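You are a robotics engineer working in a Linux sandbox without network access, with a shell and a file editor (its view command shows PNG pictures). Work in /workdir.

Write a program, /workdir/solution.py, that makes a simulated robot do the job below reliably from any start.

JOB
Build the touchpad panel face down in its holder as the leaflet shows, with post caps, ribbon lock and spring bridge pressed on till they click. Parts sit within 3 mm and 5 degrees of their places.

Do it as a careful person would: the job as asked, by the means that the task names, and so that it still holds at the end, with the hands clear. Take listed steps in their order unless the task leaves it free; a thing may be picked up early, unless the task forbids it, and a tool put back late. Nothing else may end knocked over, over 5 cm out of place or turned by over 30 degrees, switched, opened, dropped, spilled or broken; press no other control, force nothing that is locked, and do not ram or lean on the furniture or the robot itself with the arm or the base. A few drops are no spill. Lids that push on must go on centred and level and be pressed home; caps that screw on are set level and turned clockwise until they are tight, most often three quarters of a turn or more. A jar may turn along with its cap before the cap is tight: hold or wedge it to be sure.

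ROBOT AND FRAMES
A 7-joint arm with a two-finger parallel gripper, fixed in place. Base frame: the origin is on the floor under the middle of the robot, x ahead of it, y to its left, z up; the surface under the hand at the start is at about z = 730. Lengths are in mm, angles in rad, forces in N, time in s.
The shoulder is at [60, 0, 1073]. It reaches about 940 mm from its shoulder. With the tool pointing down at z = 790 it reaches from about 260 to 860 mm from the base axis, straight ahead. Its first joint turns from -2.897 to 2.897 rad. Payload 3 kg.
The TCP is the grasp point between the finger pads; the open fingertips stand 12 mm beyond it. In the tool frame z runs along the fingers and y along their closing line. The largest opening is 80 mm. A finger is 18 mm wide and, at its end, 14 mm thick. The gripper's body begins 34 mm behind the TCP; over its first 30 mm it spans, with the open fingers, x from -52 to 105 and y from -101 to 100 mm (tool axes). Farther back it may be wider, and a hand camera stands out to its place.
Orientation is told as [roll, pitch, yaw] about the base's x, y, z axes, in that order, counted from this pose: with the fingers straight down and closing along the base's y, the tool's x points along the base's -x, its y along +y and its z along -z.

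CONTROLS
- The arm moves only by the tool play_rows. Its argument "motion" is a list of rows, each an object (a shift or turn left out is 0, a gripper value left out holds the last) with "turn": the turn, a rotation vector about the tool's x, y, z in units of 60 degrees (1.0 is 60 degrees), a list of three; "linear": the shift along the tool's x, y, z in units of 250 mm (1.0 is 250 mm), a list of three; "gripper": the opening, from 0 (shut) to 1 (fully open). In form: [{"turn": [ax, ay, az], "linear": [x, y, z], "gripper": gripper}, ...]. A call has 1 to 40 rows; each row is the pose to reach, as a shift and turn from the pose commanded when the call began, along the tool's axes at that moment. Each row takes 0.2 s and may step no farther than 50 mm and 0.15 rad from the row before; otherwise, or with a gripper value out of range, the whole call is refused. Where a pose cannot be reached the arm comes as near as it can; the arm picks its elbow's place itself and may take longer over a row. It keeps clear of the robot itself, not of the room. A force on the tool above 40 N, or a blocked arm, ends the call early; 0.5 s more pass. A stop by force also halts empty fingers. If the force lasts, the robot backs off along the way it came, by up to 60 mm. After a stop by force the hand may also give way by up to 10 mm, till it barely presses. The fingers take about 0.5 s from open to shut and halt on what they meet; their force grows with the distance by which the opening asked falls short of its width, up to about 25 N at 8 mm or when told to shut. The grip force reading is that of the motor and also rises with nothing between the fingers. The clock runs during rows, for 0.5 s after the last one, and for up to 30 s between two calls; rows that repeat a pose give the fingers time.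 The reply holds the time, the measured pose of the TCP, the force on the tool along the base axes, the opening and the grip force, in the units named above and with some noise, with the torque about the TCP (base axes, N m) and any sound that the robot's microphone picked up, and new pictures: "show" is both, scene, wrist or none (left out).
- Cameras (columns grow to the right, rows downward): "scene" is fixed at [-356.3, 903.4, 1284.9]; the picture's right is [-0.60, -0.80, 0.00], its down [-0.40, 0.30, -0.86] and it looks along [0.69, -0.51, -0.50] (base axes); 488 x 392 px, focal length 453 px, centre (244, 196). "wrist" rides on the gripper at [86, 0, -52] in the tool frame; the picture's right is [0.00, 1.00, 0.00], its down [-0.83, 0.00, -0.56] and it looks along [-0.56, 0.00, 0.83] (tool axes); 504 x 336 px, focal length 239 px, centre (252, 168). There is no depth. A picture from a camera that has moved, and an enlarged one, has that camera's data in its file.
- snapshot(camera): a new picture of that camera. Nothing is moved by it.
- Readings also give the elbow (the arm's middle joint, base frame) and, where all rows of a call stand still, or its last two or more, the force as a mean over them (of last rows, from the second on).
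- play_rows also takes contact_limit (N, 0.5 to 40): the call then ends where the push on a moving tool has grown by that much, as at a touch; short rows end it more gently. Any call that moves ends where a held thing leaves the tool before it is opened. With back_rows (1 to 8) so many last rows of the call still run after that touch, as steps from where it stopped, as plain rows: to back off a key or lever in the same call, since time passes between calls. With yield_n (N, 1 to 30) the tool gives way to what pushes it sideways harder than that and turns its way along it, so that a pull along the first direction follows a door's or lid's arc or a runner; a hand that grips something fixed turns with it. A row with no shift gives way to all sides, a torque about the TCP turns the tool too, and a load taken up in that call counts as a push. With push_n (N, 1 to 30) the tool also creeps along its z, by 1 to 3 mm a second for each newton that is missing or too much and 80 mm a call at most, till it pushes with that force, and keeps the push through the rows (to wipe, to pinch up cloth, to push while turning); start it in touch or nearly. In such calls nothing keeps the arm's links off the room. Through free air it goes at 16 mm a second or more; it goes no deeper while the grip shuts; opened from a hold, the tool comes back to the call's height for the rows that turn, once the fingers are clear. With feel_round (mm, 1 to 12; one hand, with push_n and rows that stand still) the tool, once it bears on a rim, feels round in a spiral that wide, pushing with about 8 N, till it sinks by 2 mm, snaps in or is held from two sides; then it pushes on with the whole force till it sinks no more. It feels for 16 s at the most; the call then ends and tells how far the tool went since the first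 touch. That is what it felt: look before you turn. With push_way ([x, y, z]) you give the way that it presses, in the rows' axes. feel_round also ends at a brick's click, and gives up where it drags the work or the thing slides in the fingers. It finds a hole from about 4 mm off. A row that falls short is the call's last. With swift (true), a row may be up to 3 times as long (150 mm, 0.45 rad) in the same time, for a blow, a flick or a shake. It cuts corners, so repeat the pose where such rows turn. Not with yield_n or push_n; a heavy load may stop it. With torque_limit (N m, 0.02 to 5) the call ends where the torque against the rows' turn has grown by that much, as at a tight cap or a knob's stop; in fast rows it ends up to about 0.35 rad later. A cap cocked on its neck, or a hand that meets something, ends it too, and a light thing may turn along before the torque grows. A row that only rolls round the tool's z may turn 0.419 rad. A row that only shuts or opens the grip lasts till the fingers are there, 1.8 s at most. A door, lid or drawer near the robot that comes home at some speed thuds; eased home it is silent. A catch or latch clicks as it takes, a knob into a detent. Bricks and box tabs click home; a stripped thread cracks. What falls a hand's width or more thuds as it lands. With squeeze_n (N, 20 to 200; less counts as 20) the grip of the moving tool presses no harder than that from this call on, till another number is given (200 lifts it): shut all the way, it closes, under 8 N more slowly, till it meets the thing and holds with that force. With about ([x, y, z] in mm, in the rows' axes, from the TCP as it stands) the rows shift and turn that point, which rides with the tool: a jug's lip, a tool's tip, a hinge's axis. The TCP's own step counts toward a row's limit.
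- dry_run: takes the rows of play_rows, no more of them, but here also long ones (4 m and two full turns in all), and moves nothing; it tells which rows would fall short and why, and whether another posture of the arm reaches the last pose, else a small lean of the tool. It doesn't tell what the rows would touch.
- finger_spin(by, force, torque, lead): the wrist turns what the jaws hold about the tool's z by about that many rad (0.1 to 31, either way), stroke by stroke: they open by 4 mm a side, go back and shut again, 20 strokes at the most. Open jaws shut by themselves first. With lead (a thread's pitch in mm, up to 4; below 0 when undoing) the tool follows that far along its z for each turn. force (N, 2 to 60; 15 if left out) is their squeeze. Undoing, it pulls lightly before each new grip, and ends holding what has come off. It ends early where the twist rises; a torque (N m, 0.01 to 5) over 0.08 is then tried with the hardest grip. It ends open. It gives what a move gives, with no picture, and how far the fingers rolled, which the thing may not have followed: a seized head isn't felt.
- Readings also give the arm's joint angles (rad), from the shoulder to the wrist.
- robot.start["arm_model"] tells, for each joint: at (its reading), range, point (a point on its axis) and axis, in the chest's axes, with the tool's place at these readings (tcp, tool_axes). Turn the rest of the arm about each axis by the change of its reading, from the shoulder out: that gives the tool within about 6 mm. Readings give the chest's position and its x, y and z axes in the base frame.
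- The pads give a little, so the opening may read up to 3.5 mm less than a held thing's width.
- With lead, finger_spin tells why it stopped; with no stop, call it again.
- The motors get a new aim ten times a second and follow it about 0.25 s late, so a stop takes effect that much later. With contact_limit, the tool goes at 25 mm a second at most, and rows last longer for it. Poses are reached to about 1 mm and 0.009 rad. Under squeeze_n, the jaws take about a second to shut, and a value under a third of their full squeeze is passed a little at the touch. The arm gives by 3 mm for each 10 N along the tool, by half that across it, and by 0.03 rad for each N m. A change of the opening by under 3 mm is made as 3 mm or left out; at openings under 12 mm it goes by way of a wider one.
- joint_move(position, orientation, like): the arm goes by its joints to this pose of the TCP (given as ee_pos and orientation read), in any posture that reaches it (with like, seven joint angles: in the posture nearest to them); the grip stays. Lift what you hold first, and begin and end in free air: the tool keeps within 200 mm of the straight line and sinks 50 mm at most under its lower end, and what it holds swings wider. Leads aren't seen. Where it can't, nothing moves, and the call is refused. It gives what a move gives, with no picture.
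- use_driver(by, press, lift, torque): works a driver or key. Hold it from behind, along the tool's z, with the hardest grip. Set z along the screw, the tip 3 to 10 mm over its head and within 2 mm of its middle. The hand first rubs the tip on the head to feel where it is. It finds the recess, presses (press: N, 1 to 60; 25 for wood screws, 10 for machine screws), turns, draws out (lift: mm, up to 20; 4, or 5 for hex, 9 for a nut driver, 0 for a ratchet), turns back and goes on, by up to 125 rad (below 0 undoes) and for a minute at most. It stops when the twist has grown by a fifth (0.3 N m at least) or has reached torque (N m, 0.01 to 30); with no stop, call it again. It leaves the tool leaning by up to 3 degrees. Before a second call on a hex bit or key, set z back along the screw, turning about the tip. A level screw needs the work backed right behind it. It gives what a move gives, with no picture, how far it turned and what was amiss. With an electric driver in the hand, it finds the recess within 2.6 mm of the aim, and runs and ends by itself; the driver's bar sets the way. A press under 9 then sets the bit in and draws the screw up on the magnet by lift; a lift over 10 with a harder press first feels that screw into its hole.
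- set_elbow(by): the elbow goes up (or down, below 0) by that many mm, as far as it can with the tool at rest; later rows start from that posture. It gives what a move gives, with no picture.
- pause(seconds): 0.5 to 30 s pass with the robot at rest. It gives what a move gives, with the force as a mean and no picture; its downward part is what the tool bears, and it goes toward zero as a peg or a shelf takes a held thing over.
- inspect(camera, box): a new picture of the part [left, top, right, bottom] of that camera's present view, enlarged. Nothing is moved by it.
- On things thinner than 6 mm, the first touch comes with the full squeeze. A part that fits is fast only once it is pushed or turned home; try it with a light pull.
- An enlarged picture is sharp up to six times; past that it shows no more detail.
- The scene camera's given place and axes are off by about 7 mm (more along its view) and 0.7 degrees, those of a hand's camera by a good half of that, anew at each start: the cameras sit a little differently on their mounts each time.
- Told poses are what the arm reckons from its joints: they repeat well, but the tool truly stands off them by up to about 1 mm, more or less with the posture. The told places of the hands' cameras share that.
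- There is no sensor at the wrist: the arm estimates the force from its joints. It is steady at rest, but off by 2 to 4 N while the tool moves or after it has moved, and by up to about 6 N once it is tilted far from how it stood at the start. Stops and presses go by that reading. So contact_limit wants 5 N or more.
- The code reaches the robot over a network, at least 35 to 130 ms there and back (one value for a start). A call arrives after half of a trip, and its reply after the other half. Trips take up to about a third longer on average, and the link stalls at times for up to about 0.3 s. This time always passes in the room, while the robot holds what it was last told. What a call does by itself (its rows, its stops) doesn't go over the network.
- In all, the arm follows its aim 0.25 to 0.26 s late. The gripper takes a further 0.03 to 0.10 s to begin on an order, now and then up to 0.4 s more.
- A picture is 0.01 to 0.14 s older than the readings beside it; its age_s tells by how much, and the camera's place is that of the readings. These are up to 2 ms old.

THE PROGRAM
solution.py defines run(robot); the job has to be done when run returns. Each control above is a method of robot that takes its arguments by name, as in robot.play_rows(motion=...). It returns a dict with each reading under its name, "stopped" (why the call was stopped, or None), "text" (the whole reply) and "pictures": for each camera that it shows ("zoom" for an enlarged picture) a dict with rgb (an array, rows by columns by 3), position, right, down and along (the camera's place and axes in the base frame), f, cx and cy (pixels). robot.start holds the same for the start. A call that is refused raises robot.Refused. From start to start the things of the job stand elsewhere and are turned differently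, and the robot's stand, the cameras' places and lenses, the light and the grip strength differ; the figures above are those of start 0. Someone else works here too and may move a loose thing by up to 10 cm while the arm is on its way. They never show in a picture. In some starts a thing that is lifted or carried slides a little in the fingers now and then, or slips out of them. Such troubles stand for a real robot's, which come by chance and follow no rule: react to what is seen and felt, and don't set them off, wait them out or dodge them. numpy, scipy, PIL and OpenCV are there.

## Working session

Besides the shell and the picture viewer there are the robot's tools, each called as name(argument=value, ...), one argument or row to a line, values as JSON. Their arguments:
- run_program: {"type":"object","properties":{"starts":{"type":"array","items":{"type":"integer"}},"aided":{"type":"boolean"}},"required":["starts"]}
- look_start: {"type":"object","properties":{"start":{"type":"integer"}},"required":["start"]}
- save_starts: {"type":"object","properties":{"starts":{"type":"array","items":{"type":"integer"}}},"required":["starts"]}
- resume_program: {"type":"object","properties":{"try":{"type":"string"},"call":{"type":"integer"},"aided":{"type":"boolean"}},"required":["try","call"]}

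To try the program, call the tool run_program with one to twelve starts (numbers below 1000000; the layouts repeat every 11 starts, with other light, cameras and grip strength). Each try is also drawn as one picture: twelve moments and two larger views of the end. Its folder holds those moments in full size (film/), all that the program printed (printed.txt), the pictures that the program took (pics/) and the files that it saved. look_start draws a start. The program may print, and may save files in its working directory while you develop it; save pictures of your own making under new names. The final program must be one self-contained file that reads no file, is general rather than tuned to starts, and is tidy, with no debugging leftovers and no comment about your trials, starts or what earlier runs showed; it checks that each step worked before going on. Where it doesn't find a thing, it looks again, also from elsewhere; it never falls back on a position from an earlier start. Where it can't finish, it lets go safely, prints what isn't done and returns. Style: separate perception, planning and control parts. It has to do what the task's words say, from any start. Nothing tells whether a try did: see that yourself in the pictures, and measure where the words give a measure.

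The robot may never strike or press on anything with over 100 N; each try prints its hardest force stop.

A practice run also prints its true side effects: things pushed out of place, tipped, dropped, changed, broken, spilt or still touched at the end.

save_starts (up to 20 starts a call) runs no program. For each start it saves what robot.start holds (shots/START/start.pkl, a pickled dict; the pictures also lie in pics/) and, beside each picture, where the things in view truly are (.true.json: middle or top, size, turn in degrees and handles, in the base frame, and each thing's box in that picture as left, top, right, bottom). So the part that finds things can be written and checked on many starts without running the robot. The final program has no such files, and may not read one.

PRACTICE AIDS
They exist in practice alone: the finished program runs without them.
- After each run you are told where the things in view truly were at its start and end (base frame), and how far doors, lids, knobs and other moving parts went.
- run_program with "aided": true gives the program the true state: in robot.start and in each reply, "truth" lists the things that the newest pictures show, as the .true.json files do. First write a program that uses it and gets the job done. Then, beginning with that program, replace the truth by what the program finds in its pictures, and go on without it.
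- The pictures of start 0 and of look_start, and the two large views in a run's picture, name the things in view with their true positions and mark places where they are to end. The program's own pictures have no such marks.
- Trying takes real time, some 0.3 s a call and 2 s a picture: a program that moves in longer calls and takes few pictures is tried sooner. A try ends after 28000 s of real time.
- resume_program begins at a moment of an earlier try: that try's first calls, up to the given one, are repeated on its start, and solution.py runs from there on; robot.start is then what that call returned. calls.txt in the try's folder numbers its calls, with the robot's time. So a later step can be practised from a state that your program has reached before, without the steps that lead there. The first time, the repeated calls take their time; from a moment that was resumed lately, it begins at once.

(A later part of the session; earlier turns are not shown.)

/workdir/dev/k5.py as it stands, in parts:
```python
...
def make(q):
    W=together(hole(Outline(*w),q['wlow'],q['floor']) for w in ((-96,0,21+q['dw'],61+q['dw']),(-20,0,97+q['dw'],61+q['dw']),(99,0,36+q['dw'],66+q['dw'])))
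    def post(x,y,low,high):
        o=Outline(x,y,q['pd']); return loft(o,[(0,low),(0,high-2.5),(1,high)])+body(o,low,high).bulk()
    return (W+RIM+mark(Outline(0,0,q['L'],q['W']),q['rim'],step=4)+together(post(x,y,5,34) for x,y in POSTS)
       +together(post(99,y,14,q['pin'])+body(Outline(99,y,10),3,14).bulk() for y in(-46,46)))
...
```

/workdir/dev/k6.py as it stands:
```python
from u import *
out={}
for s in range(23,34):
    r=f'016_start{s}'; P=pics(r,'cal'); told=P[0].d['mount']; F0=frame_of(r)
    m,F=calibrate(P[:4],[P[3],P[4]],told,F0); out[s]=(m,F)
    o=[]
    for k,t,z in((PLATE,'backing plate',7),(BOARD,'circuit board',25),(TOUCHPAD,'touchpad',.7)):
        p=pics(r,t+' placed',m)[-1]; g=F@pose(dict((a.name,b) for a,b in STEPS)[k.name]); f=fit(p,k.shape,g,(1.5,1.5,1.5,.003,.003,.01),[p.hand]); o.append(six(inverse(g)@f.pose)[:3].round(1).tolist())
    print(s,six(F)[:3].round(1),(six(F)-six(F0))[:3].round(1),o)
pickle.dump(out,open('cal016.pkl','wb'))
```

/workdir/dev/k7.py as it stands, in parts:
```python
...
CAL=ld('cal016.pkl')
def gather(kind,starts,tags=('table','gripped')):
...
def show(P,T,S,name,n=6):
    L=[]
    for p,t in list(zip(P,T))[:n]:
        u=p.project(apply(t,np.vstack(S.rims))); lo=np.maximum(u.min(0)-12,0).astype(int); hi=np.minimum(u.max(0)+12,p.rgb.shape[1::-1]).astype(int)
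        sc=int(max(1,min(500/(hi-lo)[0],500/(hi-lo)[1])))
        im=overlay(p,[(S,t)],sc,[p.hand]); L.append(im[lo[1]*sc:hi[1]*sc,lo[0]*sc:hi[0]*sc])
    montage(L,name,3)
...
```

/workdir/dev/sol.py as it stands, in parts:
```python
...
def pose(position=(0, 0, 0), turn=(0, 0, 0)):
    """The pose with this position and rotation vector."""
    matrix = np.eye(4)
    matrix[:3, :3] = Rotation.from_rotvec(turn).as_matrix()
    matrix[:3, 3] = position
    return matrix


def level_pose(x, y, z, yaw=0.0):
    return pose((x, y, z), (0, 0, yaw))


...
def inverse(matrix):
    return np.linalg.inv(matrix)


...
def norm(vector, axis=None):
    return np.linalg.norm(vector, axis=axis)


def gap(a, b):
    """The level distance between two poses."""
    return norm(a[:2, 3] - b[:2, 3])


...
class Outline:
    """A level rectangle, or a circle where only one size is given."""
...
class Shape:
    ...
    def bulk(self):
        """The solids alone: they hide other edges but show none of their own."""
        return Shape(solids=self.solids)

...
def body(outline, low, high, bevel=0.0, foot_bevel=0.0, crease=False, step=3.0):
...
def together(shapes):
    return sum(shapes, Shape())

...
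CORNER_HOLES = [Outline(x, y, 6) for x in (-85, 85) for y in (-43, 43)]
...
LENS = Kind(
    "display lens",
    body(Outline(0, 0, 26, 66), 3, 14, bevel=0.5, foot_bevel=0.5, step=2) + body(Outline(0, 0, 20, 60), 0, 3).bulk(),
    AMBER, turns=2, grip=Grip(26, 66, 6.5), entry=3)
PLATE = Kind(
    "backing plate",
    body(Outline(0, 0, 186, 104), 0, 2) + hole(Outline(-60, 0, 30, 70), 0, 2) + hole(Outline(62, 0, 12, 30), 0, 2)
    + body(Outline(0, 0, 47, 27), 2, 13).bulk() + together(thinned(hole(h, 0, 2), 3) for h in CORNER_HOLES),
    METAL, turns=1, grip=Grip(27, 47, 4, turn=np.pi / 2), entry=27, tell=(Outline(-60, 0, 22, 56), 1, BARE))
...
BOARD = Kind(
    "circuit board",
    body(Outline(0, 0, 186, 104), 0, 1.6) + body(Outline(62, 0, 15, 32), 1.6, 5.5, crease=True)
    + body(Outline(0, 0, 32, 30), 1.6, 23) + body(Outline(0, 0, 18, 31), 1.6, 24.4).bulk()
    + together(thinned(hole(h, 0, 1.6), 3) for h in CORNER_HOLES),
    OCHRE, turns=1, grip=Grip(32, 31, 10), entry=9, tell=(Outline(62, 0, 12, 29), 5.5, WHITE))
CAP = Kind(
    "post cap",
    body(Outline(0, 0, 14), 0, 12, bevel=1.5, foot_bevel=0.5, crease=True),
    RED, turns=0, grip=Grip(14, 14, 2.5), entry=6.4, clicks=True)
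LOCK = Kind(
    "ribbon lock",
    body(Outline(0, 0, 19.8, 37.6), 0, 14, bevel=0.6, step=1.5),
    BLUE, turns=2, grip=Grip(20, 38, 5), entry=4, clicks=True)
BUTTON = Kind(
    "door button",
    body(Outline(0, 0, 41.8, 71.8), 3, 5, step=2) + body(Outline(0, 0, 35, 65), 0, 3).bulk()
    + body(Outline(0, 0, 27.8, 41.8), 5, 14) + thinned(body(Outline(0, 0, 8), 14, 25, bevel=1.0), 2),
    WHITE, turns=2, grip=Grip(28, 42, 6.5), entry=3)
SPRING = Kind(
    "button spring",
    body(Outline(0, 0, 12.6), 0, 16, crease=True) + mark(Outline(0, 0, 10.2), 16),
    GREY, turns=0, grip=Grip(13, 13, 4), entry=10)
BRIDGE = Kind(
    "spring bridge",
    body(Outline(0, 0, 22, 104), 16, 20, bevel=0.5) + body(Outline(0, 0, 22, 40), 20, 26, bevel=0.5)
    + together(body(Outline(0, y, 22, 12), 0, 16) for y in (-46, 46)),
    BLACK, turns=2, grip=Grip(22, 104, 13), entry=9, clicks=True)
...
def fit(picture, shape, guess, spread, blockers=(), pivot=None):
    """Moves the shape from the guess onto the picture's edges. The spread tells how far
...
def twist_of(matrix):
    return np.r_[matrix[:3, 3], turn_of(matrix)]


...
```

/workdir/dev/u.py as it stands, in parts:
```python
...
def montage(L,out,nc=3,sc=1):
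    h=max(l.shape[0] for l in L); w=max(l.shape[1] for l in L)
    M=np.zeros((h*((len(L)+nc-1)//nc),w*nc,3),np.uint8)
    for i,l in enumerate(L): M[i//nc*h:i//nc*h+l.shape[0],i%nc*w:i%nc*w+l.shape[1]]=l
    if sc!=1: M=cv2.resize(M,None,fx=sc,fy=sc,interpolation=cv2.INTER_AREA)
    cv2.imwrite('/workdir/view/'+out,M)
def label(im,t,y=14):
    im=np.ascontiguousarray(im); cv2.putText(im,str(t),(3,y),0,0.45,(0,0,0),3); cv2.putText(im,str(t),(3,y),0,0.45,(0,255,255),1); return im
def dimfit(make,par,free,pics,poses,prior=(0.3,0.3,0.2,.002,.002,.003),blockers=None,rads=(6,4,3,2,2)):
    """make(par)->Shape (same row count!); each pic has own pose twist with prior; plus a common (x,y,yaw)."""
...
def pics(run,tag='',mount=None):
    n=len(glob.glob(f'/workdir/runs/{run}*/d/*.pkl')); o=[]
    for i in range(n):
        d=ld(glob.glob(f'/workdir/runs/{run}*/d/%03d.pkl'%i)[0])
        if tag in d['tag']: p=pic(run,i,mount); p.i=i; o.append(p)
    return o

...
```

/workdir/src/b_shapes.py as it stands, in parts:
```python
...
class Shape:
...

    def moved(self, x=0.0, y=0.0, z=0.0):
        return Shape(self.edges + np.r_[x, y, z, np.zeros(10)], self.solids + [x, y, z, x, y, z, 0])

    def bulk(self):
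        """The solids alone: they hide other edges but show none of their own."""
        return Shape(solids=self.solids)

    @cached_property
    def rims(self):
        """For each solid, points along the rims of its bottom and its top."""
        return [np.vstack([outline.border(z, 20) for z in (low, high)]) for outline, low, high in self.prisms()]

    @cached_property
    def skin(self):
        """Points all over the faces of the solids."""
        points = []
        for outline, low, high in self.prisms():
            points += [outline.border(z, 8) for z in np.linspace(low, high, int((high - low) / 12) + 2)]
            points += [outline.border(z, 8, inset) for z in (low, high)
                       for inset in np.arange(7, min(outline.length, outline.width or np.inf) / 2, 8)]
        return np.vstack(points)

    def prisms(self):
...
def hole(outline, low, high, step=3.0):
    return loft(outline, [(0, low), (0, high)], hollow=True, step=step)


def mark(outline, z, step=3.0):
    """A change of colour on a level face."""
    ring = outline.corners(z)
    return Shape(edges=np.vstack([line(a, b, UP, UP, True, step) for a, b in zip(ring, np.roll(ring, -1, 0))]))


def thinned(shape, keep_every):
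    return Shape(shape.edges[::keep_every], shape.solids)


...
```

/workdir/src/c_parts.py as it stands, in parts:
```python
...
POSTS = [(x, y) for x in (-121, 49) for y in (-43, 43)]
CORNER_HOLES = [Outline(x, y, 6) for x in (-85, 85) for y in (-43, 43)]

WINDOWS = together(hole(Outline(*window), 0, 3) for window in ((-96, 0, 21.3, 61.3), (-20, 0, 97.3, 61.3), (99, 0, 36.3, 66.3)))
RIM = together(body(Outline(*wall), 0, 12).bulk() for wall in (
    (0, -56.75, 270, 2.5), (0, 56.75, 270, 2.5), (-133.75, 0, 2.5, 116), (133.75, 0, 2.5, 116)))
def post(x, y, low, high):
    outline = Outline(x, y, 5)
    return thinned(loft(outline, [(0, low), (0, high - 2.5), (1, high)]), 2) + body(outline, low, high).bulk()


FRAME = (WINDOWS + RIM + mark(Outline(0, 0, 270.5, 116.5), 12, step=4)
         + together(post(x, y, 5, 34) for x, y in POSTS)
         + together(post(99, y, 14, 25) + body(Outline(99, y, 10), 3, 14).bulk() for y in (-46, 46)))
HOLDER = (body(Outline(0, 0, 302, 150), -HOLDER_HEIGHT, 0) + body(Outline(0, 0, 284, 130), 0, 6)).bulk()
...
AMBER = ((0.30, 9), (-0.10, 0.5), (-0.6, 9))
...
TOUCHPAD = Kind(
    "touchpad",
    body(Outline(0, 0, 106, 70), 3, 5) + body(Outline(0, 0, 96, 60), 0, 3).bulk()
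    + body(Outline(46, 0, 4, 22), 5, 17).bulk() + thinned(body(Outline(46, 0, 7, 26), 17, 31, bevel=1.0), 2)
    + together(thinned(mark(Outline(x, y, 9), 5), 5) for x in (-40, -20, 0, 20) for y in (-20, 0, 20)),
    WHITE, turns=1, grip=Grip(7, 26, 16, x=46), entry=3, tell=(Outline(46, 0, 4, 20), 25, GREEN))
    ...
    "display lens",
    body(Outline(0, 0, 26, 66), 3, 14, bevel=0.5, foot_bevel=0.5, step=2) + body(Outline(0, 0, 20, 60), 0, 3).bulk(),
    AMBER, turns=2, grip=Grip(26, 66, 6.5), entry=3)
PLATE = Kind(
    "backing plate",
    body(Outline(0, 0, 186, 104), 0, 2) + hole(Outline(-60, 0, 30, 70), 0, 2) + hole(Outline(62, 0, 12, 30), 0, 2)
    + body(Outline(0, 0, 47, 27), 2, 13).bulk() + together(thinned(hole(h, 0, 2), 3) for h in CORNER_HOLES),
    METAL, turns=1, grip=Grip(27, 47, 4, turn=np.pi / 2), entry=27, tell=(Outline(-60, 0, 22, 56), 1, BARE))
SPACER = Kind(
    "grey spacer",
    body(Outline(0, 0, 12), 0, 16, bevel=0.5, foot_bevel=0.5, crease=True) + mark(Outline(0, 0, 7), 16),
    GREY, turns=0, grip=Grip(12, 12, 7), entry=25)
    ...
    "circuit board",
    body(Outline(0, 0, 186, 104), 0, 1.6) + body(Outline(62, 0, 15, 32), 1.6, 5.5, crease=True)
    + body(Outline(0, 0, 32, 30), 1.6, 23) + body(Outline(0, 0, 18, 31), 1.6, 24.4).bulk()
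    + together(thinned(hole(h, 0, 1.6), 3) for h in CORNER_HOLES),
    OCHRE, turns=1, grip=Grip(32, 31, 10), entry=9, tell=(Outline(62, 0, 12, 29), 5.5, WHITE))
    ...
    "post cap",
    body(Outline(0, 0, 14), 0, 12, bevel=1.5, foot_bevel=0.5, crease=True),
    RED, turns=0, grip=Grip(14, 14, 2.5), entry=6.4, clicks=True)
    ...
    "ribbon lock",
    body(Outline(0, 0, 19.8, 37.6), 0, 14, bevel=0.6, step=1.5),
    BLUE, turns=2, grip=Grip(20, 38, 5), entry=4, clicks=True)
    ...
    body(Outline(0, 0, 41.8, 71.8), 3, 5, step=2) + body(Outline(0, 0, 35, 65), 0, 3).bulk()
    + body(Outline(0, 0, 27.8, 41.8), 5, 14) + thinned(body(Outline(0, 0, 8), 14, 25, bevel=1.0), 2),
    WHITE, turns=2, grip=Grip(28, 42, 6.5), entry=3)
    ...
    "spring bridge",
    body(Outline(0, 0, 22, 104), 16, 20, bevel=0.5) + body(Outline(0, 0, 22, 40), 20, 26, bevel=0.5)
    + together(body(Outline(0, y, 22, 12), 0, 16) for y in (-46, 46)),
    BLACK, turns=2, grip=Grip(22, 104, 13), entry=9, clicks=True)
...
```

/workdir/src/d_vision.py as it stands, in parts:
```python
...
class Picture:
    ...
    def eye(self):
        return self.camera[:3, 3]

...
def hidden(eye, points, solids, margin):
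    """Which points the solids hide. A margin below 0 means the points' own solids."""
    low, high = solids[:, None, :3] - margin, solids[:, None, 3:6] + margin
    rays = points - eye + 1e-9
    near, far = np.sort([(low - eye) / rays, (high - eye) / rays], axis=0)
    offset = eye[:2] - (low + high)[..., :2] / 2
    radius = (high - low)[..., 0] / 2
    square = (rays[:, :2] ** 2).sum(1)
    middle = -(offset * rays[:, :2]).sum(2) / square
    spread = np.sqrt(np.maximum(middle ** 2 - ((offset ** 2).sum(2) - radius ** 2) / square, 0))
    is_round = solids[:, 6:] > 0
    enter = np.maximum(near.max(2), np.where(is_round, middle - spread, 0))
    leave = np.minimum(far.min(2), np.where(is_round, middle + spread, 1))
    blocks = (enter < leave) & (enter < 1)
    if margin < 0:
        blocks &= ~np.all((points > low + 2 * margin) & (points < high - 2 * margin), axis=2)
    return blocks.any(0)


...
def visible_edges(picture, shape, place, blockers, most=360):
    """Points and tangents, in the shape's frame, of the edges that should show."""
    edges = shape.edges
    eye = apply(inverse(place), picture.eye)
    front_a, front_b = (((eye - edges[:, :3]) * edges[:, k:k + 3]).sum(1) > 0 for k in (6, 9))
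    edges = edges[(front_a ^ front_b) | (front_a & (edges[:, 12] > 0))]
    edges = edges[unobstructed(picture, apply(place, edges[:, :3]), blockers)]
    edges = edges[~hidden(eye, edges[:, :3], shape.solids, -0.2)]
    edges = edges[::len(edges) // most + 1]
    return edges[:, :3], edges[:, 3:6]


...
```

View /workdir/view/k3.png

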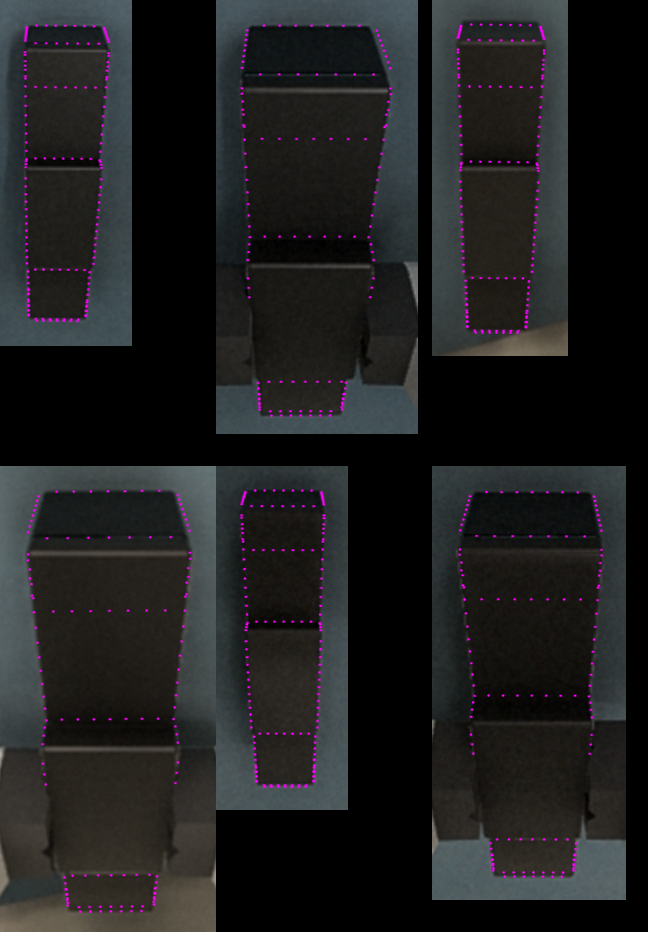

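```bash
cd /workdir && python3 - <<'EOF'
f='src/d_vision.py'; s=open(f).read()
s=s.replace('''    """Which points the solids hide. A margin below 0 means the points' own solids."""''','''    """Which points the solids, grown by the margin, hide from the eye."""''')
s=s.replace('''    blocks = (enter < leave) & (enter < 1)
    if margin < 0:
        blocks &= ~np.all((points > low + 2 * margin) & (points < high - 2 * margin), axis=2)
    return blocks.any(0)
''','''    return ((enter < leave) & (enter < 1)).any(0)
''')
s=s.replace('''    edges = edges[~hidden(eye, edges[:, :3], shape.solids, -0.2)]
''','''    thick = shape.solids[:, 5] - shape.solids[:, 2] > 2.5
    edges = edges[~hidden(eye, edges[:, :3], shape.solids[thick], -0.2)]
''')
open(f,'w').write(s)
EOF
cd dev && python3 - <<'EOF'
from k7 import *
for t in pics('016_start23','survey')[1].d['truth']+pics('016_start23','survey')[3].d['truth']: print(t['name'],t.get('size'),t.get('foot_top_z'),{k:v for k,v in t.items() if k not in('name','size','foot_top_z','centre','yaw','tilt','box')})
def lens(q): return body(Outline(0,0,q['w'],q['l']),q['lo'],q['hi'],bevel=q['b'],foot_bevel=0.5,step=2)+body(Outline(0,0,20,60),0,3).bulk()
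for S in((23,24,25,26),(27,28,30,33)):
    P,T=gather(LENS,S); q,T2=dimfit(lens,dict(w=26,l=66,lo=3,hi=14,b=1.5),['w','l','b','lo'],P,T,prior=(1,1,.2,.001,.001,.01),blockers=[[p.hand] for p in P],rads=(3,2,1.5))
show(P,T2,lens(q),'k2.png')
def bridge(q): return (body(Outline(0,0,q['w'],q['l']),q['lo'],q['hi'],bevel=.5)+body(Outline(0,0,q['w'],q['bl']),q['hi'],q['top'],bevel=.5)+together(body(Outline(0,y*(q['l']/2-6),q['lw'],12),0,q['lo']) for y in(-1,1)))
for S in((23,24,25,26),(27,29,30,33)):
    P,T=gather(BRIDGE,S); q,T2=dimfit(bridge,dict(w=22,l=104,lo=16,hi=20,bl=40,top=26,lw=22),['w','l','hi','bl','top','lw'],P,T,prior=(1,1,.2,.001,.001,.01),blockers=[[p.hand] for p in P],rads=(3,2,1.5))
EOF
```

```text
display lens [26.0, 66.0, 14.0] [730.0, 744.0] {}
touchpad [106.0, 70.0, 31.0] [730.0, 761.0] {}
backing plate [186.0, 104.0, 13.0] [730.0, 743.0] {}
circuit board [186.0, 104.0, 24.0] [730.0, 754.0] {}
grey spacer [12.0, 12.0, 16.0] [730.0, 746.0] {}
grey spacer [12.0, 12.0, 16.0] [730.0, 746.0] {}
grey spacer [12.0, 12.0, 16.0] [730.0, 746.0] {}
grey spacer [12.0, 12.0, 16.0] [730.0, 746.0] {}
door button [42.0, 72.0, 25.0] [730.0, 755.0] {}
button spring [14.0, 14.0, 16.0] [730.0, 746.0] {}
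post cap [14.0, 14.0, 12.0] [730.0, 742.0] {}
post cap [14.0, 14.0, 12.0] [730.0, 742.0] {}
post cap [14.0, 14.0, 12.0] [730.0, 742.0] {}
post cap [14.0, 14.0, 12.0] [730.0, 742.0] {}
ribbon lock [20.0, 38.0, 14.0] [730.0, 744.0] {}
spring bridge [22.0, 104.0, 26.0] [730.0, 756.0] {}
display lens [26.0, 66.0, 14.0] [730.0, 744.0] {}
touchpad [106.0, 70.0, 31.0] [730.0, 761.0] {}
backing plate [186.0, 104.0, 13.0] [730.0, 743.0] {}
circuit board [186.0, 104.0, 24.0] [730.0, 754.0] {}
grey spacer [12.0, 12.0, 16.0] [730.0, 746.0] {}
grey spacer [12.0, 12.0, 16.0] [730.0, 746.0] {}
grey spacer [12.0, 12.0, 16.0] [730.0, 746.0] {}
grey spacer [12.0, 12.0, 16.0] [730.0, 746.0] {}
door button [42.0, 72.0, 25.0] [730.0, 755.0] {}
post cap [14.0, 14.0, 12.0] [730.0, 742.0] {}
post cap [14.0, 14.0, 12.0] [730.0, 742.0] {}
post cap [14.0, 14.0, 12.0] [730.0, 742.0] {}
post cap [14.0, 14.0, 12.0] [730.0, 742.0] {}
ribbon lock [20.0, 38.0, 14.0] [730.0, 744.0] {}
spring bridge [22.0, 104.0, 26.0] [730.0, 756.0] {}
blue plug [12.0, 12.0, 36.0] [730.0, 742.0] {}
res 0.16 {'w': 26.0, 'l': 66.0, 'b': 1.5, 'lo': 2.47}
res 0.14 {'w': 26.0, 'l': 66.0, 'b': 1.5, 'lo': 3.72}
res 0.14 {'w': 21.54, 'l': 104.2, 'hi': 19.03, 'bl': 37.92, 'top': 25.4, 'lw': 21.02}
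res 0.15 {'w': 21.36, 'l': 103.11, 'hi': 19.47, 'bl': 38.25, 'top': 26.19, 'lw': 20.99}
```

View /workdir/view/k2.png

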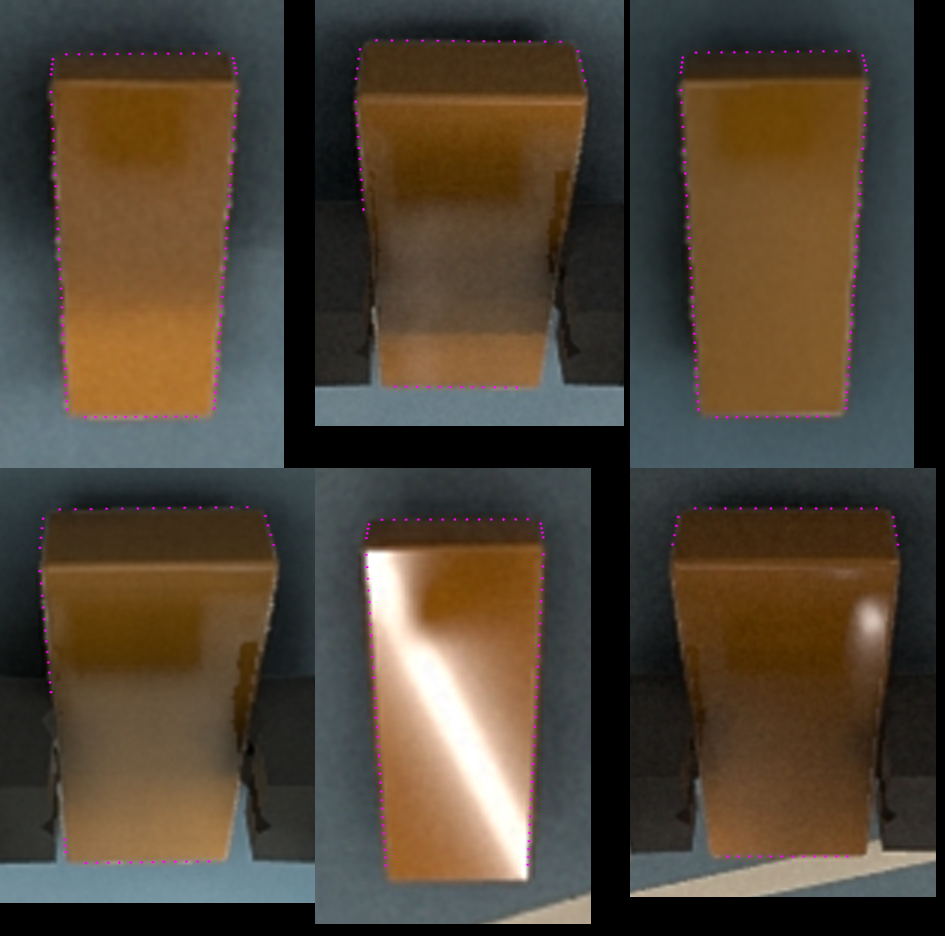

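```bash
cd /workdir && python3 - <<'EOF'
f='src/d_vision.py'; s=open(f).read()
s=s.replace('''    thick = shape.solids[:, 5] - shape.solids[:, 2] > 2.5
    edges = edges[~hidden(eye, edges[:, :3], shape.solids[thick], -0.2)]
''','''    edges = edges[~hidden(eye, edges[:, :3], shape.core, -0.2)]
''')
open(f,'w').write(s)
f='src/b_shapes.py'; s=open(f).read()
s=s.replace('''    @cached_property
    def rims(self):''','''    @cached_property
    def core(self):
        """The solids less their bevelled tops: what hides the shape's own edges."""
        solids = self.solids - [0, 0, 0, 0, 0, 1.6, 0]
        return solids[solids[:, 5] > solids[:, 2] + 0.5]

    @cached_property
    def rims(self):''')
open(f,'w').write(s)
EOF
cd dev && cat > k8.py <<'EOF'
from k7 import *
def go(kind,make,par,free,SS=((23,24,25,26),(27,29,30,33)),out=None,tags=('table','gripped')):
    print(kind.name)
    for S in SS:
        P,T=gather(kind,S,tags); q,T2=dimfit(make,par,free,P,T,prior=(1,1,.15,.001,.001,.01 if kind.turns else 1e-5),blockers=[[p.hand] for p in P],rads=(3,2,1.5))
    if out: show(P,T2,make(q),out)
if __name__=='__main__':
  def lens(q): return body(Outline(0,0,q['w'],q['l']),q['lo'],q['hi'],bevel=q['b'],foot_bevel=0.5,step=2.1)+body(Outline(0,0,20,60),0,3).bulk()
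  go(LENS,lens,dict(w=26.01,l=65.9,lo=3,hi=14,b=1.01),['w','l','b','lo'])
  def plate(q): return (body(Outline(0,0,q['L'],q['W']),0,q['t'])+hole(Outline(-60,0,q['a'],q['b']),0,q['t'])+hole(Outline(62,0,12,30),0,q['t'])+body(Outline(0,0,47,27),2,13).bulk()+together(thinned(hole(h,0,q['t']),3) for h in CORNER_HOLES))
  go(PLATE,plate,dict(L=186.1,W=104.1,t=2,a=30,b=70),['L','W','t','a','b'],out='k2.png')
  def board(q): return (body(Outline(0,0,q['L'],q['W']),0,q['t'])+body(Outline(62,0,q['sa'],q['sb']),q['t'],q['sz'],crease=True)+body(Outline(0,0,q['ta'],q['tb']),q['t'],q['tz'])+body(Outline(0,0,18,31),1.6,24.4).bulk()+together(thinned(hole(h,0,q['t']),3) for h in CORNER_HOLES))
  go(BOARD,board,dict(L=186.1,W=104.1,t=1.6,sa=15,sb=32,sz=5.5,ta=32,tb=30,tz=23),['L','W','t','sa','sb','sz','ta','tb','tz'],out='k3.png')
  def cap(q): return body(Outline(0,0,q['d']),0,q['h'],bevel=q['b'],foot_bevel=q['fb'],crease=True)
  go(CAP,cap,dict(d=14,h=12,b=1.5,fb=.5),['d','h','b','fb'])
  def lock(q): return body(Outline(0,0,q['w'],q['l']),0,q['h'],bevel=q['b'],step=1.55)
  go(LOCK,lock,dict(w=19.8,l=37.6,h=14,b=.6),['w','l','h','b'])
  def spring(q): return body(Outline(0,0,q['d']),0,q['h'],crease=True)+mark(Outline(0,0,q['i']),q['h'])
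  go(SPRING,spring,dict(d=12.6,h=16,i=10.2),['d','h','i'],tags=('gripped',),out='k4.png')
  def button(q): return (body(Outline(0,0,q['a'],q['b']),3,q['f'],step=2)+body(Outline(0,0,35,65),0,3).bulk()+body(Outline(0,0,q['c'],q['d']),q['f'],q['z'])+thinned(body(Outline(0,0,8),q['z'],q['p'],bevel=1.0),2))
  go(BUTTON,button,dict(a=41.8,b=71.8,f=5,c=27.8,d=41.8,z=14,p=25),list('abfcdzp'))
EOF
time python3 k8.py
```

```text
display lens
res 0.15 {'w': 25.53, 'l': 65.14, 'b': 1.37, 'lo': 1.84}
res 0.17 {'w': 25.61, 'l': 65.04, 'b': 1.32, 'lo': 2.04}
backing plate
res 0.1 {'L': 186.1, 'W': 104.14, 't': 0.03, 'a': 29.85, 'b': 69.83}
res 0.09 {'L': 186.04, 'W': 104.07, 't': 0.2, 'a': 29.93, 'b': 69.84}
circuit board
res 0.13 {'L': 185.63, 'W': 104.16, 't': 0.71, 'sa': 15.23, 'sb': 32.67, 'sz': 4.63, 'ta': 31.14, 'tb': 27.45, 'tz': 24.54}
res 0.12 {'L': 185.72, 'W': 103.93, 't': 0.25, 'sa': 15.25, 'sb': 33.09, 'sz': 4.17, 'ta': 31.36, 'tb': 26.88, 'tz': 24.06}
post cap
res 0.12 {'d': 13.88, 'h': 11.46, 'b': 1.44, 'fb': -0.03}
res 0.17 {'d': 14.05, 'h': 11.43, 'b': 1.48, 'fb': -0.05}
ribbon lock
res 0.2 {'w': 19.44, 'l': 36.92, 'h': 13.56, 'b': -0.45}
res 0.19 {'w': 19.43, 'l': 37.13, 'h': 13.4, 'b': -0.31}
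button spring
res 0.42 {'d': 12.6, 'h': 16.0, 'i': 10.2}
res 0.2 {'d': 12.29, 'h': 15.7, 'i': 10.74}
door button
res 0.12 {'a': 41.96, 'b': 71.55, 'f': 4.96, 'c': 27.76, 'd': 41.57, 'z': 13.56, 'p': 23.62}
res 0.11 {'a': 42.06, 'b': 71.59, 'f': 4.7, 'c': 27.88, 'd': 41.39, 'z': 13.08, 'p': 23.13}
real	0m18.262s
user	0m28.936s
sys	0m0.694s
```

View /workdir/view/k2.png

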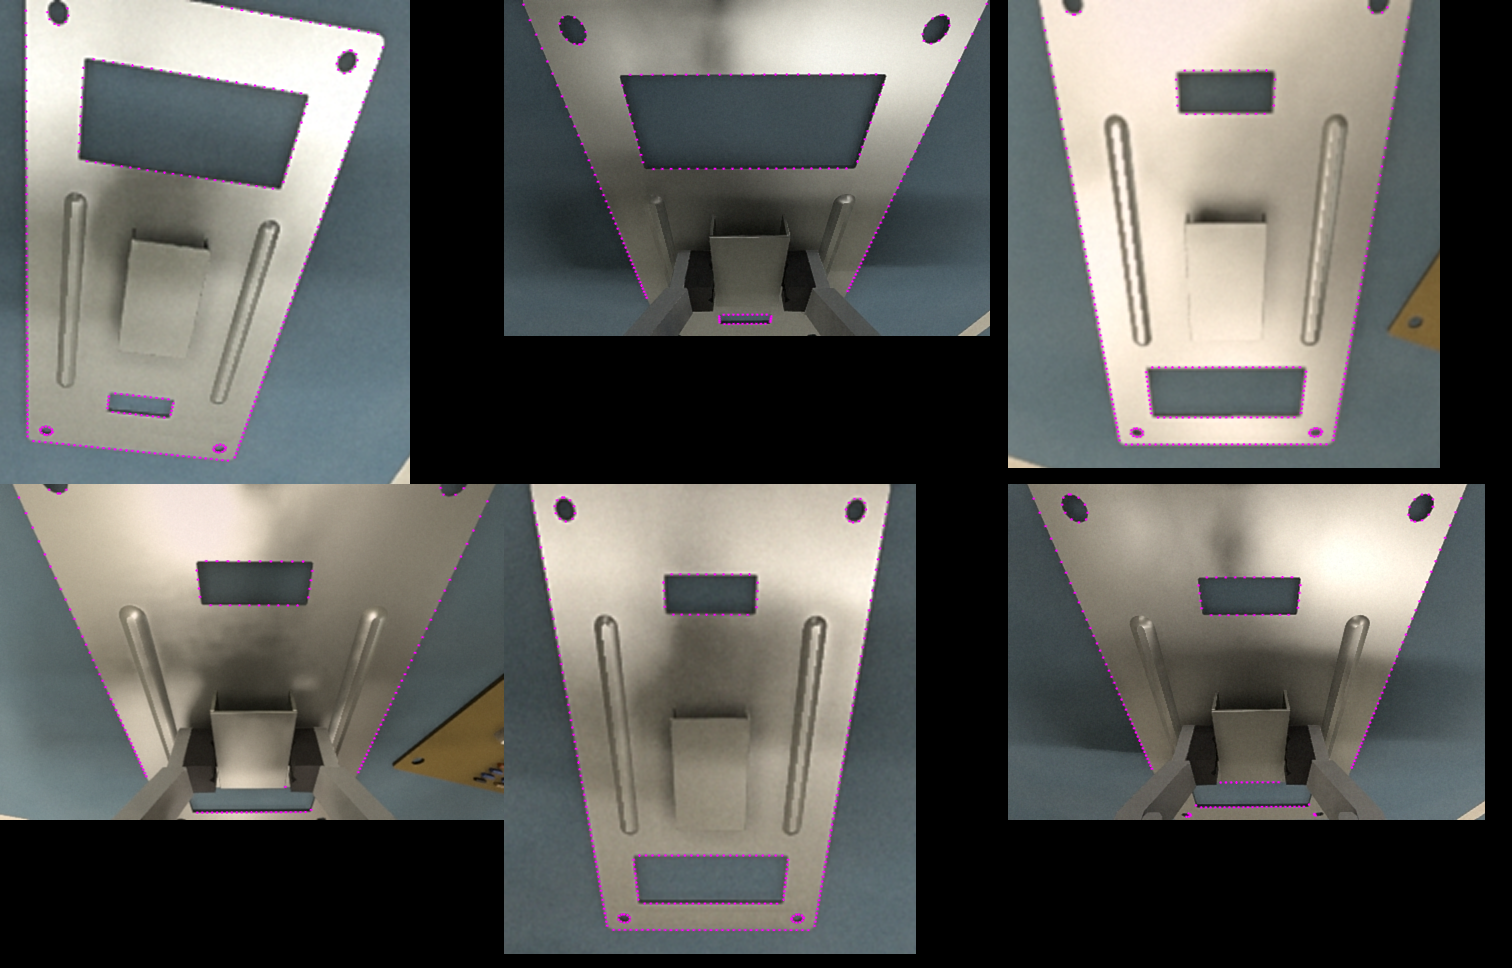

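View /workdir/view/k4.png

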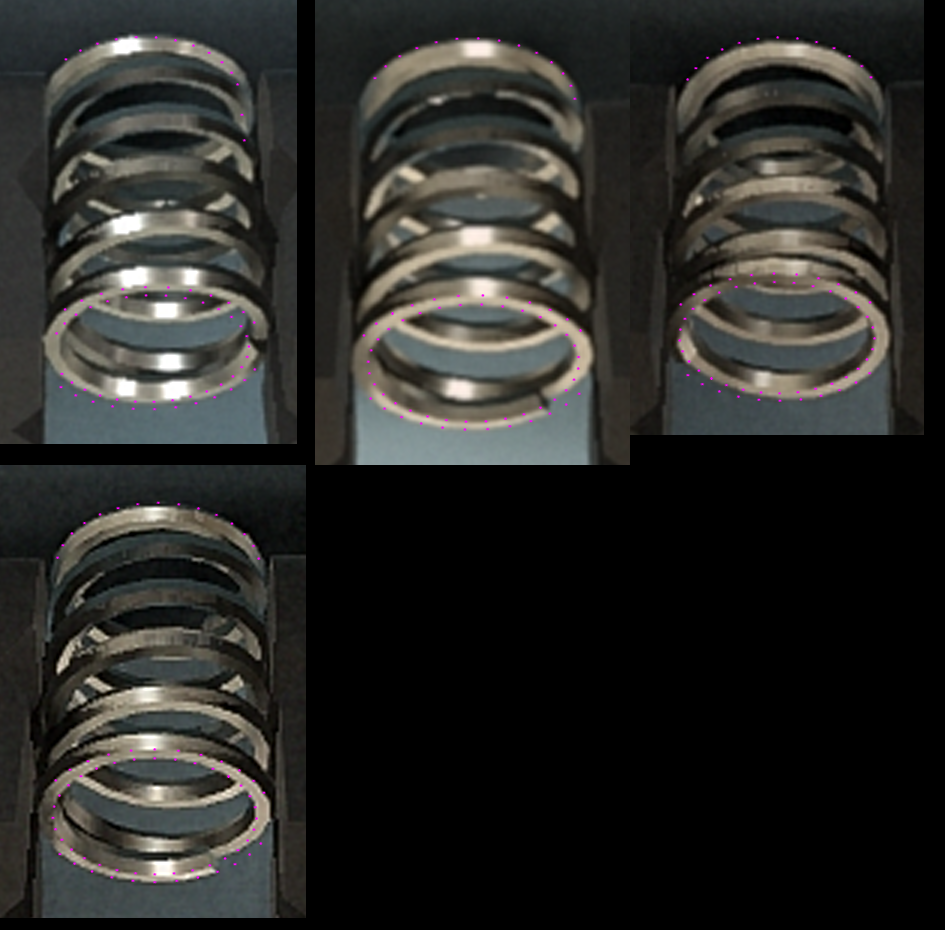

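```bash
cd /workdir && python3 - <<'EOF'
f='src/c_parts.py'; s=open(f).read()
s=s.replace("hole(Outline(*window), 0, 3) for","hole(Outline(*window), 0.6, 3.6) for")
s=s.replace("270.5, 116.5), 12, step=4)","270.5, 116.5), 12.6, step=4)").replace("*wall), 0, 12).bulk()","*wall), 0, 12.6).bulk()")
s=s.replace("post(99, y, 14, 25)","post(99, y, 14, 24.5)")
open(f,'w').write(s)
EOF
cd dev; python3 k6.py | cut -c1-150; sed -i 's/t=2,a=30/t=1,a=30/; s/b=1.01/b=1.3/; s/w=26.01,l=65.9,lo=3/w=25.6,l=65.2,lo=2.6/' k8.py; cat >> k8.py <<'EOF'
  def bridge(q): return (body(Outline(0,0,q['w'],q['l']),q['lo'],q['hi'],bevel=.5)+body(Outline(0,0,q['w'],q['bl']),q['hi'],q['top'],bevel=.5)+together(body(Outline(0,y*(q['l']/2-6),q['lw'],12),0,q['lo']) for y in(-1,1)))
  go(BRIDGE,bridge,dict(w=21.6,l=104,lo=16,hi=20,bl=39,top=26,lw=21.4),['w','l','hi','bl','top','lw'])
  def spacer(q): return body(Outline(0,0,q['d']),0,q['h'],bevel=.5,foot_bevel=.5,crease=True)+mark(Outline(0,0,q['i']),q['h'])
  go(SPACER,spacer,dict(d=12,h=16,i=7),['d','h','i'])
  def pad(q): return (body(Outline(0,0,q['L'],q['W']),3,q['t'])+body(Outline(0,0,96,60),0,3).bulk()+body(Outline(46,0,4,22),5,17).bulk()+body(Outline(q['x'],0,q['a'],q['b']),17,q['top'],bevel=1.0)+together(thinned(mark(Outline(x,y,9),q['t']),5) for x in(-40,-20,0,20) for y in(-20,0,20)))
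  go(TOUCHPAD,pad,dict(L=106,W=70,t=5,x=46,a=7,b=26,top=31),['L','W','t','x','a','b','top'])
EOF
python3 k8.py
```

```text
23 [490.5 364.1 735.6] [-0.   0.1 -0.9] [[-0.0, 0.2, 0.1], [-0.9, -0.2, -0.1], [-0.2, -0.5, 0.2]]
24 [603.3 159.4 734.5] [ 0. -0. -1.] [[-0.1, -0.1, 0.3], [1.4, 1.8, 0.3], [-0.1, 0.8, 1.0]]
25 [420.4 434.9 736.3] [-0.1  0.1 -0.7] [[0.4, 0.9, 0.0], [0.0, -0.4, -0.3], [0.3, 0.4, 0.4]]
26 [526.3 470.3 736. ] [ 0. -0. -1.] [[-0.4, 0.6, -0.1], [-0.7, 1.1, -0.1], [-0.2, 1.1, 0.4]]
27 [490.5 505.  735.8] [ 0.  -0.  -0.9] [[-0.2, -0.2, -0.1], [0.3, 0.8, -0.4], [-0.3, 0.3, 0.3]]
28 [419.7 362.5 735.1] [-0.   0.  -0.9] [[0.1, -0.0, -0.1], [0.3, 0.3, -0.2], [0.8, 0.5, 0.1]]
29 [490.4 504.9 736.1] [-0.1  0.1 -0.7] [[-3.9, -0.0, 0.0], [0.2, 0.4, -0.7], [-0.5, 2.1, -0.5]]
30 [653.8 109.9 735.5] [ 0.   0.  -0.9] [[0.5, -0.7, 0.2], [-0.6, 0.2, -0.4], [-0.2, 0.8, 0.5]]
31 [420.4 433.6 736.3] [ 0.   0.1 -1. ] [[-0.5, 0.4, 0.1], [-1.2, -0.4, -0.6], [-0.5, -0.6, -0.4]]
32 [456.1 398.6 735.8] [ 0.   0.  -1.2] [[0.0, -0.6, 0.2], [-0.2, -0.2, -0.1], [-0.1, 0.9, -0.2]]
33 [420.3 433.9 735.3] [ 0. -0. -1.] [[0.3, 1.4, 0.0], [-0.1, 0.2, 0.0], [-1.1, 1.4, 0.4]]
display lens
res 0.18 {'w': 25.22, 'l': 65.05, 'b': -0.05, 'lo': 4.26}
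res 0.19 {'w': 25.34, 'l': 65.2, 'b': -0.06, 'lo': 4.43}
backing plate
res 0.08 {'L': 186.11, 'W': 104.17, 't': 0.02, 'a': 29.85, 'b': 69.84}
res 0.09 {'L': 186.05, 'W': 104.06, 't': 0.21, 'a': 29.92, 'b': 69.84}
circuit board
res 0.1 {'L': 185.76, 'W': 103.86, 't': 0.19, 'sa': 15.22, 'sb': 32.82, 'sz': 4.14, 'ta': 31.3, 'tb': 26.81, 'tz': 23.94}
res 0.13 {'L': 185.76, 'W': 103.89, 't': 0.21, 'sa': 15.25, 'sb': 33.02, 'sz': 4.14, 'ta': 31.39, 'tb': 26.77, 'tz': 24.03}
post cap
res 0.12 {'d': 13.98, 'h': 11.82, 'b': 1.44, 'fb': 0.28}
res 0.14 {'d': 14.16, 'h': 11.8, 'b': 1.45, 'fb': 0.22}
ribbon lock
res 0.2 {'w': 19.39, 'l': 37.4, 'h': 13.42, 'b': -0.36}
res 0.2 {'w': 19.63, 'l': 37.32, 'h': 13.03, 'b': -0.81}
button spring
res 0.46 {'d': 14.17, 'h': 15.81, 'i': 12.63}
res 0.5 {'d': 12.6, 'h': 16.0, 'i': 10.2}
door button
res 0.11 {'a': 42.44, 'b': 72.76, 'f': 3.94, 'c': 27.95, 'd': 41.69, 'z': 12.97, 'p': 23.08}
res 0.12 {'a': 41.96, 'b': 71.13, 'f': 5.5, 'c': 27.89, 'd': 41.39, 'z': 13.66, 'p': 23.68}
spring bridge
res 0.13 {'w': 21.59, 'l': 104.45, 'hi': 19.63, 'bl': 38.57, 'top': 25.98, 'lw': 21.24}
res 0.14 {'w': 21.4, 'l': 103.14, 'hi': 20.1, 'bl': 38.81, 'top': 26.73, 'lw': 21.21}
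grey spacerTraceback (most recent call last):
  File "/workdir/dev/k8.py", line 25, in <module>
    go(SPACER,spacer,dict(d=12,h=16,i=7),['d','h','i'])
    ~~^^^^^^^^^^^^^^^^^^^^^^^^^^^^^^^^^^^^^^^^^^^^^^^^^
  File "/workdir/dev/k8.py", line 5, in go
    P,T=gather(kind,S,tags); q,T2=dimfit(make,par,free,P,T,prior=(1,1,.15,.001,.001,.01 if kind.turns else 1e-5),blockers=[[p.hand] for p in P],rads=(3,2,1.5))
                                  ~~~~~~^^^^^^^^^^^^^^^^^^^^^^^^^^^^^^^^^^^^^^^^^^^^^^^^^^^^^^^^^^^^^^^^^^^^^^^^^^^^^^^^^^^^^^^^^^^^^^^^^^^^^^^^^^^^^^^^^^^^^^^
  File "/workdir/dev/u.py", line 42, in dimfit
    _,u,nn=edge_frames(p,T[i],P,Tn); o,f=edge_offsets(p,u,nn,rad); M.append((idx[f],(u+nn*o[:,None])[f],nn[f]))
                                         ~~~~~~~~~~~~^^^^^^^^^^^^
  File "/workdir/dev/sol.py", line 553, in edge_offsets
    profile = sum(sample(picture.smooth, across + k * along) for k in (-1, 0, 1)) / 3
              ~~~^^^^^^^^^^^^^^^^^^^^^^^^^^^^^^^^^^^^^^^^^^^^^^^^^^^^^^^^^^^^^^^^
  File "/workdir/dev/sol.py", line 553, in <genexpr>
    profile = sum(sample(picture.smooth, across + k * along) for k in (-1, 0, 1)) / 3
                  ~~~~~~^^^^^^^^^^^^^^^^^^^^^^^^^^^^^^^^^^^^
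  File "/workdir/dev/sol.py", line 468, in sample
    return cv2.remap(image, (pixels - 0.5).astype(np.float32), None, cv2.INTER_LINEAR,
           ~~~~~~~~~^^^^^^^^^^^^^^^^^^^^^^^^^^^^^^^^^^^^^^^^^^^^^^^^^^^^^^^^^^^^^^^^^^
                     borderMode=cv2.BORDER_REPLICATE)
                     ^^^^^^^^^^^^^^^^^^^^^^^^^^^^^^^^
cv2.error: OpenCV(4.12.0) /io/opencv/modules/imgproc/src/imgwarp.cpp:1703: error: (-215:Assertion failed) !_map1.empty() in function 'remap'
```

```bash
cd /workdir && python3 - <<'EOF'
f='src/c_parts.py'; s=open(f).read()
s=s.replace("body(Outline(0, 0, 26, 66), 3, 14, bevel=0.5, foot_bevel=0.5, step=2)","body(Outline(0, 0, 25.5, 65.3), 3.5, 13.7, step=2)")
s=s.replace("body(Outline(0, 0, 20, 60), 0, 3).bulk(),\n    AMBER","body(Outline(0, 0, 20, 60), 0, 3.5).bulk(),\n    AMBER")
s=s.replace('''    body(Outline(0, 0, 186, 104), 0, 2) + hole(Outline(-60, 0, 30, 70), 0, 2) + hole(Outline(62, 0, 12, 30), 0, 2)
    + body(Outline(0, 0, 47, 27), 2, 13).bulk() + together(thinned(hole(h, 0, 2), 3) for h in CORNER_HOLES),''',
'''    panel(1.2) + mark(Outline(-60, 0, 30, 70), 1.2) + mark(Outline(62, 0, 12, 30), 1.2)
    + body(Outline(0, 0, 47, 27), 1.2, 13).bulk(),''')
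s=s.replace('''    body(Outline(0, 0, 186, 104), 0, 1.6) + body(Outline(62, 0, 15, 32), 1.6, 5.5, crease=True)
    + body(Outline(0, 0, 32, 30), 1.6, 23) + body(Outline(0, 0, 18, 31), 1.6, 24.4).bulk()
    + together(thinned(hole(h, 0, 1.6), 3) for h in CORNER_HOLES),''',
'''    panel(1.2) + body(Outline(62, 0, 15.2, 32.8), 1.2, 5.2, crease=True)
    + body(Outline(0, 0, 31.4, 27), 1.2, 24) + body(Outline(0, 0, 18, 31), 1.2, 24.4).bulk(),''')
s=s.replace('''CORNER_HOLES = [Outline(x, y, 6) for x in (-85, 85) for y in (-43, 43)]
''','')
s=s.replace('''FRAME = (WINDOWS''','''def panel(top):
    """A thin sheet with a hole for each post."""
    outline = Outline(0, 0, 186, 104)
    return (body(outline, 0, top).bulk() + mark(outline, top)
            + together(thinned(mark(Outline(x, y, 6), top), 3) for x in (-85, 85) for y in (-43, 43)))


FRAME = (WINDOWS''')
s=s.replace("bevel=1.5, foot_bevel=0.5, crease","bevel=1.5, foot_bevel=0.3, crease")
s=s.replace("body(Outline(0, 0, 19.8, 37.6), 0, 14, bevel=0.6, step=1.5)","body(Outline(0, 0, 19.6, 37.4), 0, 13.6, step=1.5)")
s=s.replace("body(Outline(0, 0, 27.8, 41.8), 5, 14) + thinned(body(Outline(0, 0, 8), 14, 25, bevel=1.0), 2)","body(Outline(0, 0, 27.9, 41.6), 5, 13.7) + thinned(body(Outline(0, 0, 8), 13.7, 24.5, bevel=1.5), 2)")
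s=s.replace('''body(Outline(0, 0, 22, 104), 16, 20, bevel=0.5) + body(Outline(0, 0, 22, 40), 20, 26, bevel=0.5)
    + together(body(Outline(0, y, 22, 12), 0, 16) for y in (-46, 46)),''','''body(Outline(0, 0, 21.6, 103.8), 16, 20, bevel=0.5) + body(Outline(0, 0, 21.6, 38.8), 20, 26, bevel=0.5)
    + together(body(Outline(0, y, 21.3, 12), 0, 16) for y in (-46, 46)),''')
open(f,'w').write(s)
EOF
cd dev; cat > k9.py <<'EOF'
from k7 import *
np.set_printoptions(precision=2)
for k in (TOUCHPAD,LENS,PLATE,SPACER,BOARD,CAP,LOCK,BUTTON,SPRING,BRIDGE):
    R=[];Q=[]
    for s in range(23,34):
        m,F=CAL[s]; r=f'016_start{s}'; A=pics(r,k.name+' ',m)
        for a,b in zip(A,A[1:]):
            if a.d['tag'].endswith('table') and b.d['tag'].endswith('gripped') and b.i==a.i+1:
                tr=[x for x in b.d['truth'] if x['name']==k.name]; 
                if not tr: continue
                tr=min(tr,key=lambda x:norm(np.array(x['centre'])-b.tool[:3,3])); g=level_pose(*tr['centre'][:2],F[2,3]-6,np.radians(tr['yaw']))
                sp=(1.5,1.5,.1,.001,.001,.02 if k.turns else 1e-4); f=fit(a,k.shape,g,sp,[a.hand])
                if gap(f.pose,g)>4: continue
                h=fit(b,k.shape,f.pose,(0.7,0.7,2,0.01,0.03,0.01),[b.hand],b.tool); h2=fit(b,k.shape,f.pose,(1.5,1.5,.1,0.001,0.001,0.01),[b.hand],b.tool)
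                R.append(np.r_[twist_of(inverse(b.tool)@h.pose@inverse(f.pose)@b.tool)[[0,2,4]]*[1,1,100],twist_of(inverse(b.tool)@h2.pose@inverse(f.pose)@b.tool)[0],f.support,h.support])
    R=np.array(R); print(f'{k.name:15s}',len(R),np.median(R,0),R.std(0))
EOF
python3 k9.py
```

```text
touchpad        11 [-0.02 -0.58  0.59 -0.67  1.    0.81] [0.25 0.22 0.3  0.45 0.   0.03]
display lens    11 [0.17 0.08 1.06 0.02 1.   0.99] [0.33 0.28 0.49 0.36 0.   0.02]
backing plate   11 [ 0.14 -0.35  0.13  0.1   1.    1.  ] [0.25 0.16 0.14 0.26 0.03 0.02]
grey spacer     44 [ 0.59 -0.38 -0.21  0.03  0.82  0.92] [0.2  0.38 0.3  0.55 0.06 0.04]
circuit board   11 [-0.1  -0.02  0.05 -0.1   0.89  0.91] [0.21 0.18 0.16 0.23 0.01 0.01]
post cap        44 [-0.74  0.34 -0.66 -0.28  0.9   1.  ] [0.26 0.41 0.33 0.55 0.04 0.13]
ribbon lock     10 [ 0.43 -0.48  1.11 -0.06  0.86  1.  ] [0.32 0.25 0.59 0.31 0.06 0.03]
door button     11 [ 0.11 -0.63 -1.29 -0.63  0.92  0.78] [0.45 0.13 0.69 0.51 0.02 0.08]
button spring   12 [-0.14 -0.12 -0.06 -0.63  0.76  0.7 ] [0.17 0.62 1.47 0.61 0.07 0.05]
spring bridge   11 [-0.28  0.85 -0.09  0.14  0.92  0.9 ] [0.3  0.32 0.36 0.47 0.05 0.03]
```

```bash
cd /workdir && grep -n -i "left the tool\|thud" runs/01[0-5]*/printed.txt | cut -c1-260 | head -20; grep -c . runs/011_start8/printed.txt; grep -n "TRUE" runs/011_start8/printed.txt | cut -c1-260 | head -14
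```

```text
319
```

```bash
cd /workdir/dev && python3 - <<'EOF'
from u import *
L=[]
for s in (28,29):
    for p in pics(f'016_start{s}','loss')[::2]: L.append(label(p.rgb[:,:,::-1].copy(),f'{s} {p.i}'))
for t in ('post cap placed','door button placed','end'):
    p=pics('016_start29',t)[-1]; L.append(label(p.rgb[:,:,::-1].copy(),f'29 {t}'))
montage(L,'k2.png',3)
EOF
```

```text
(no output)
```

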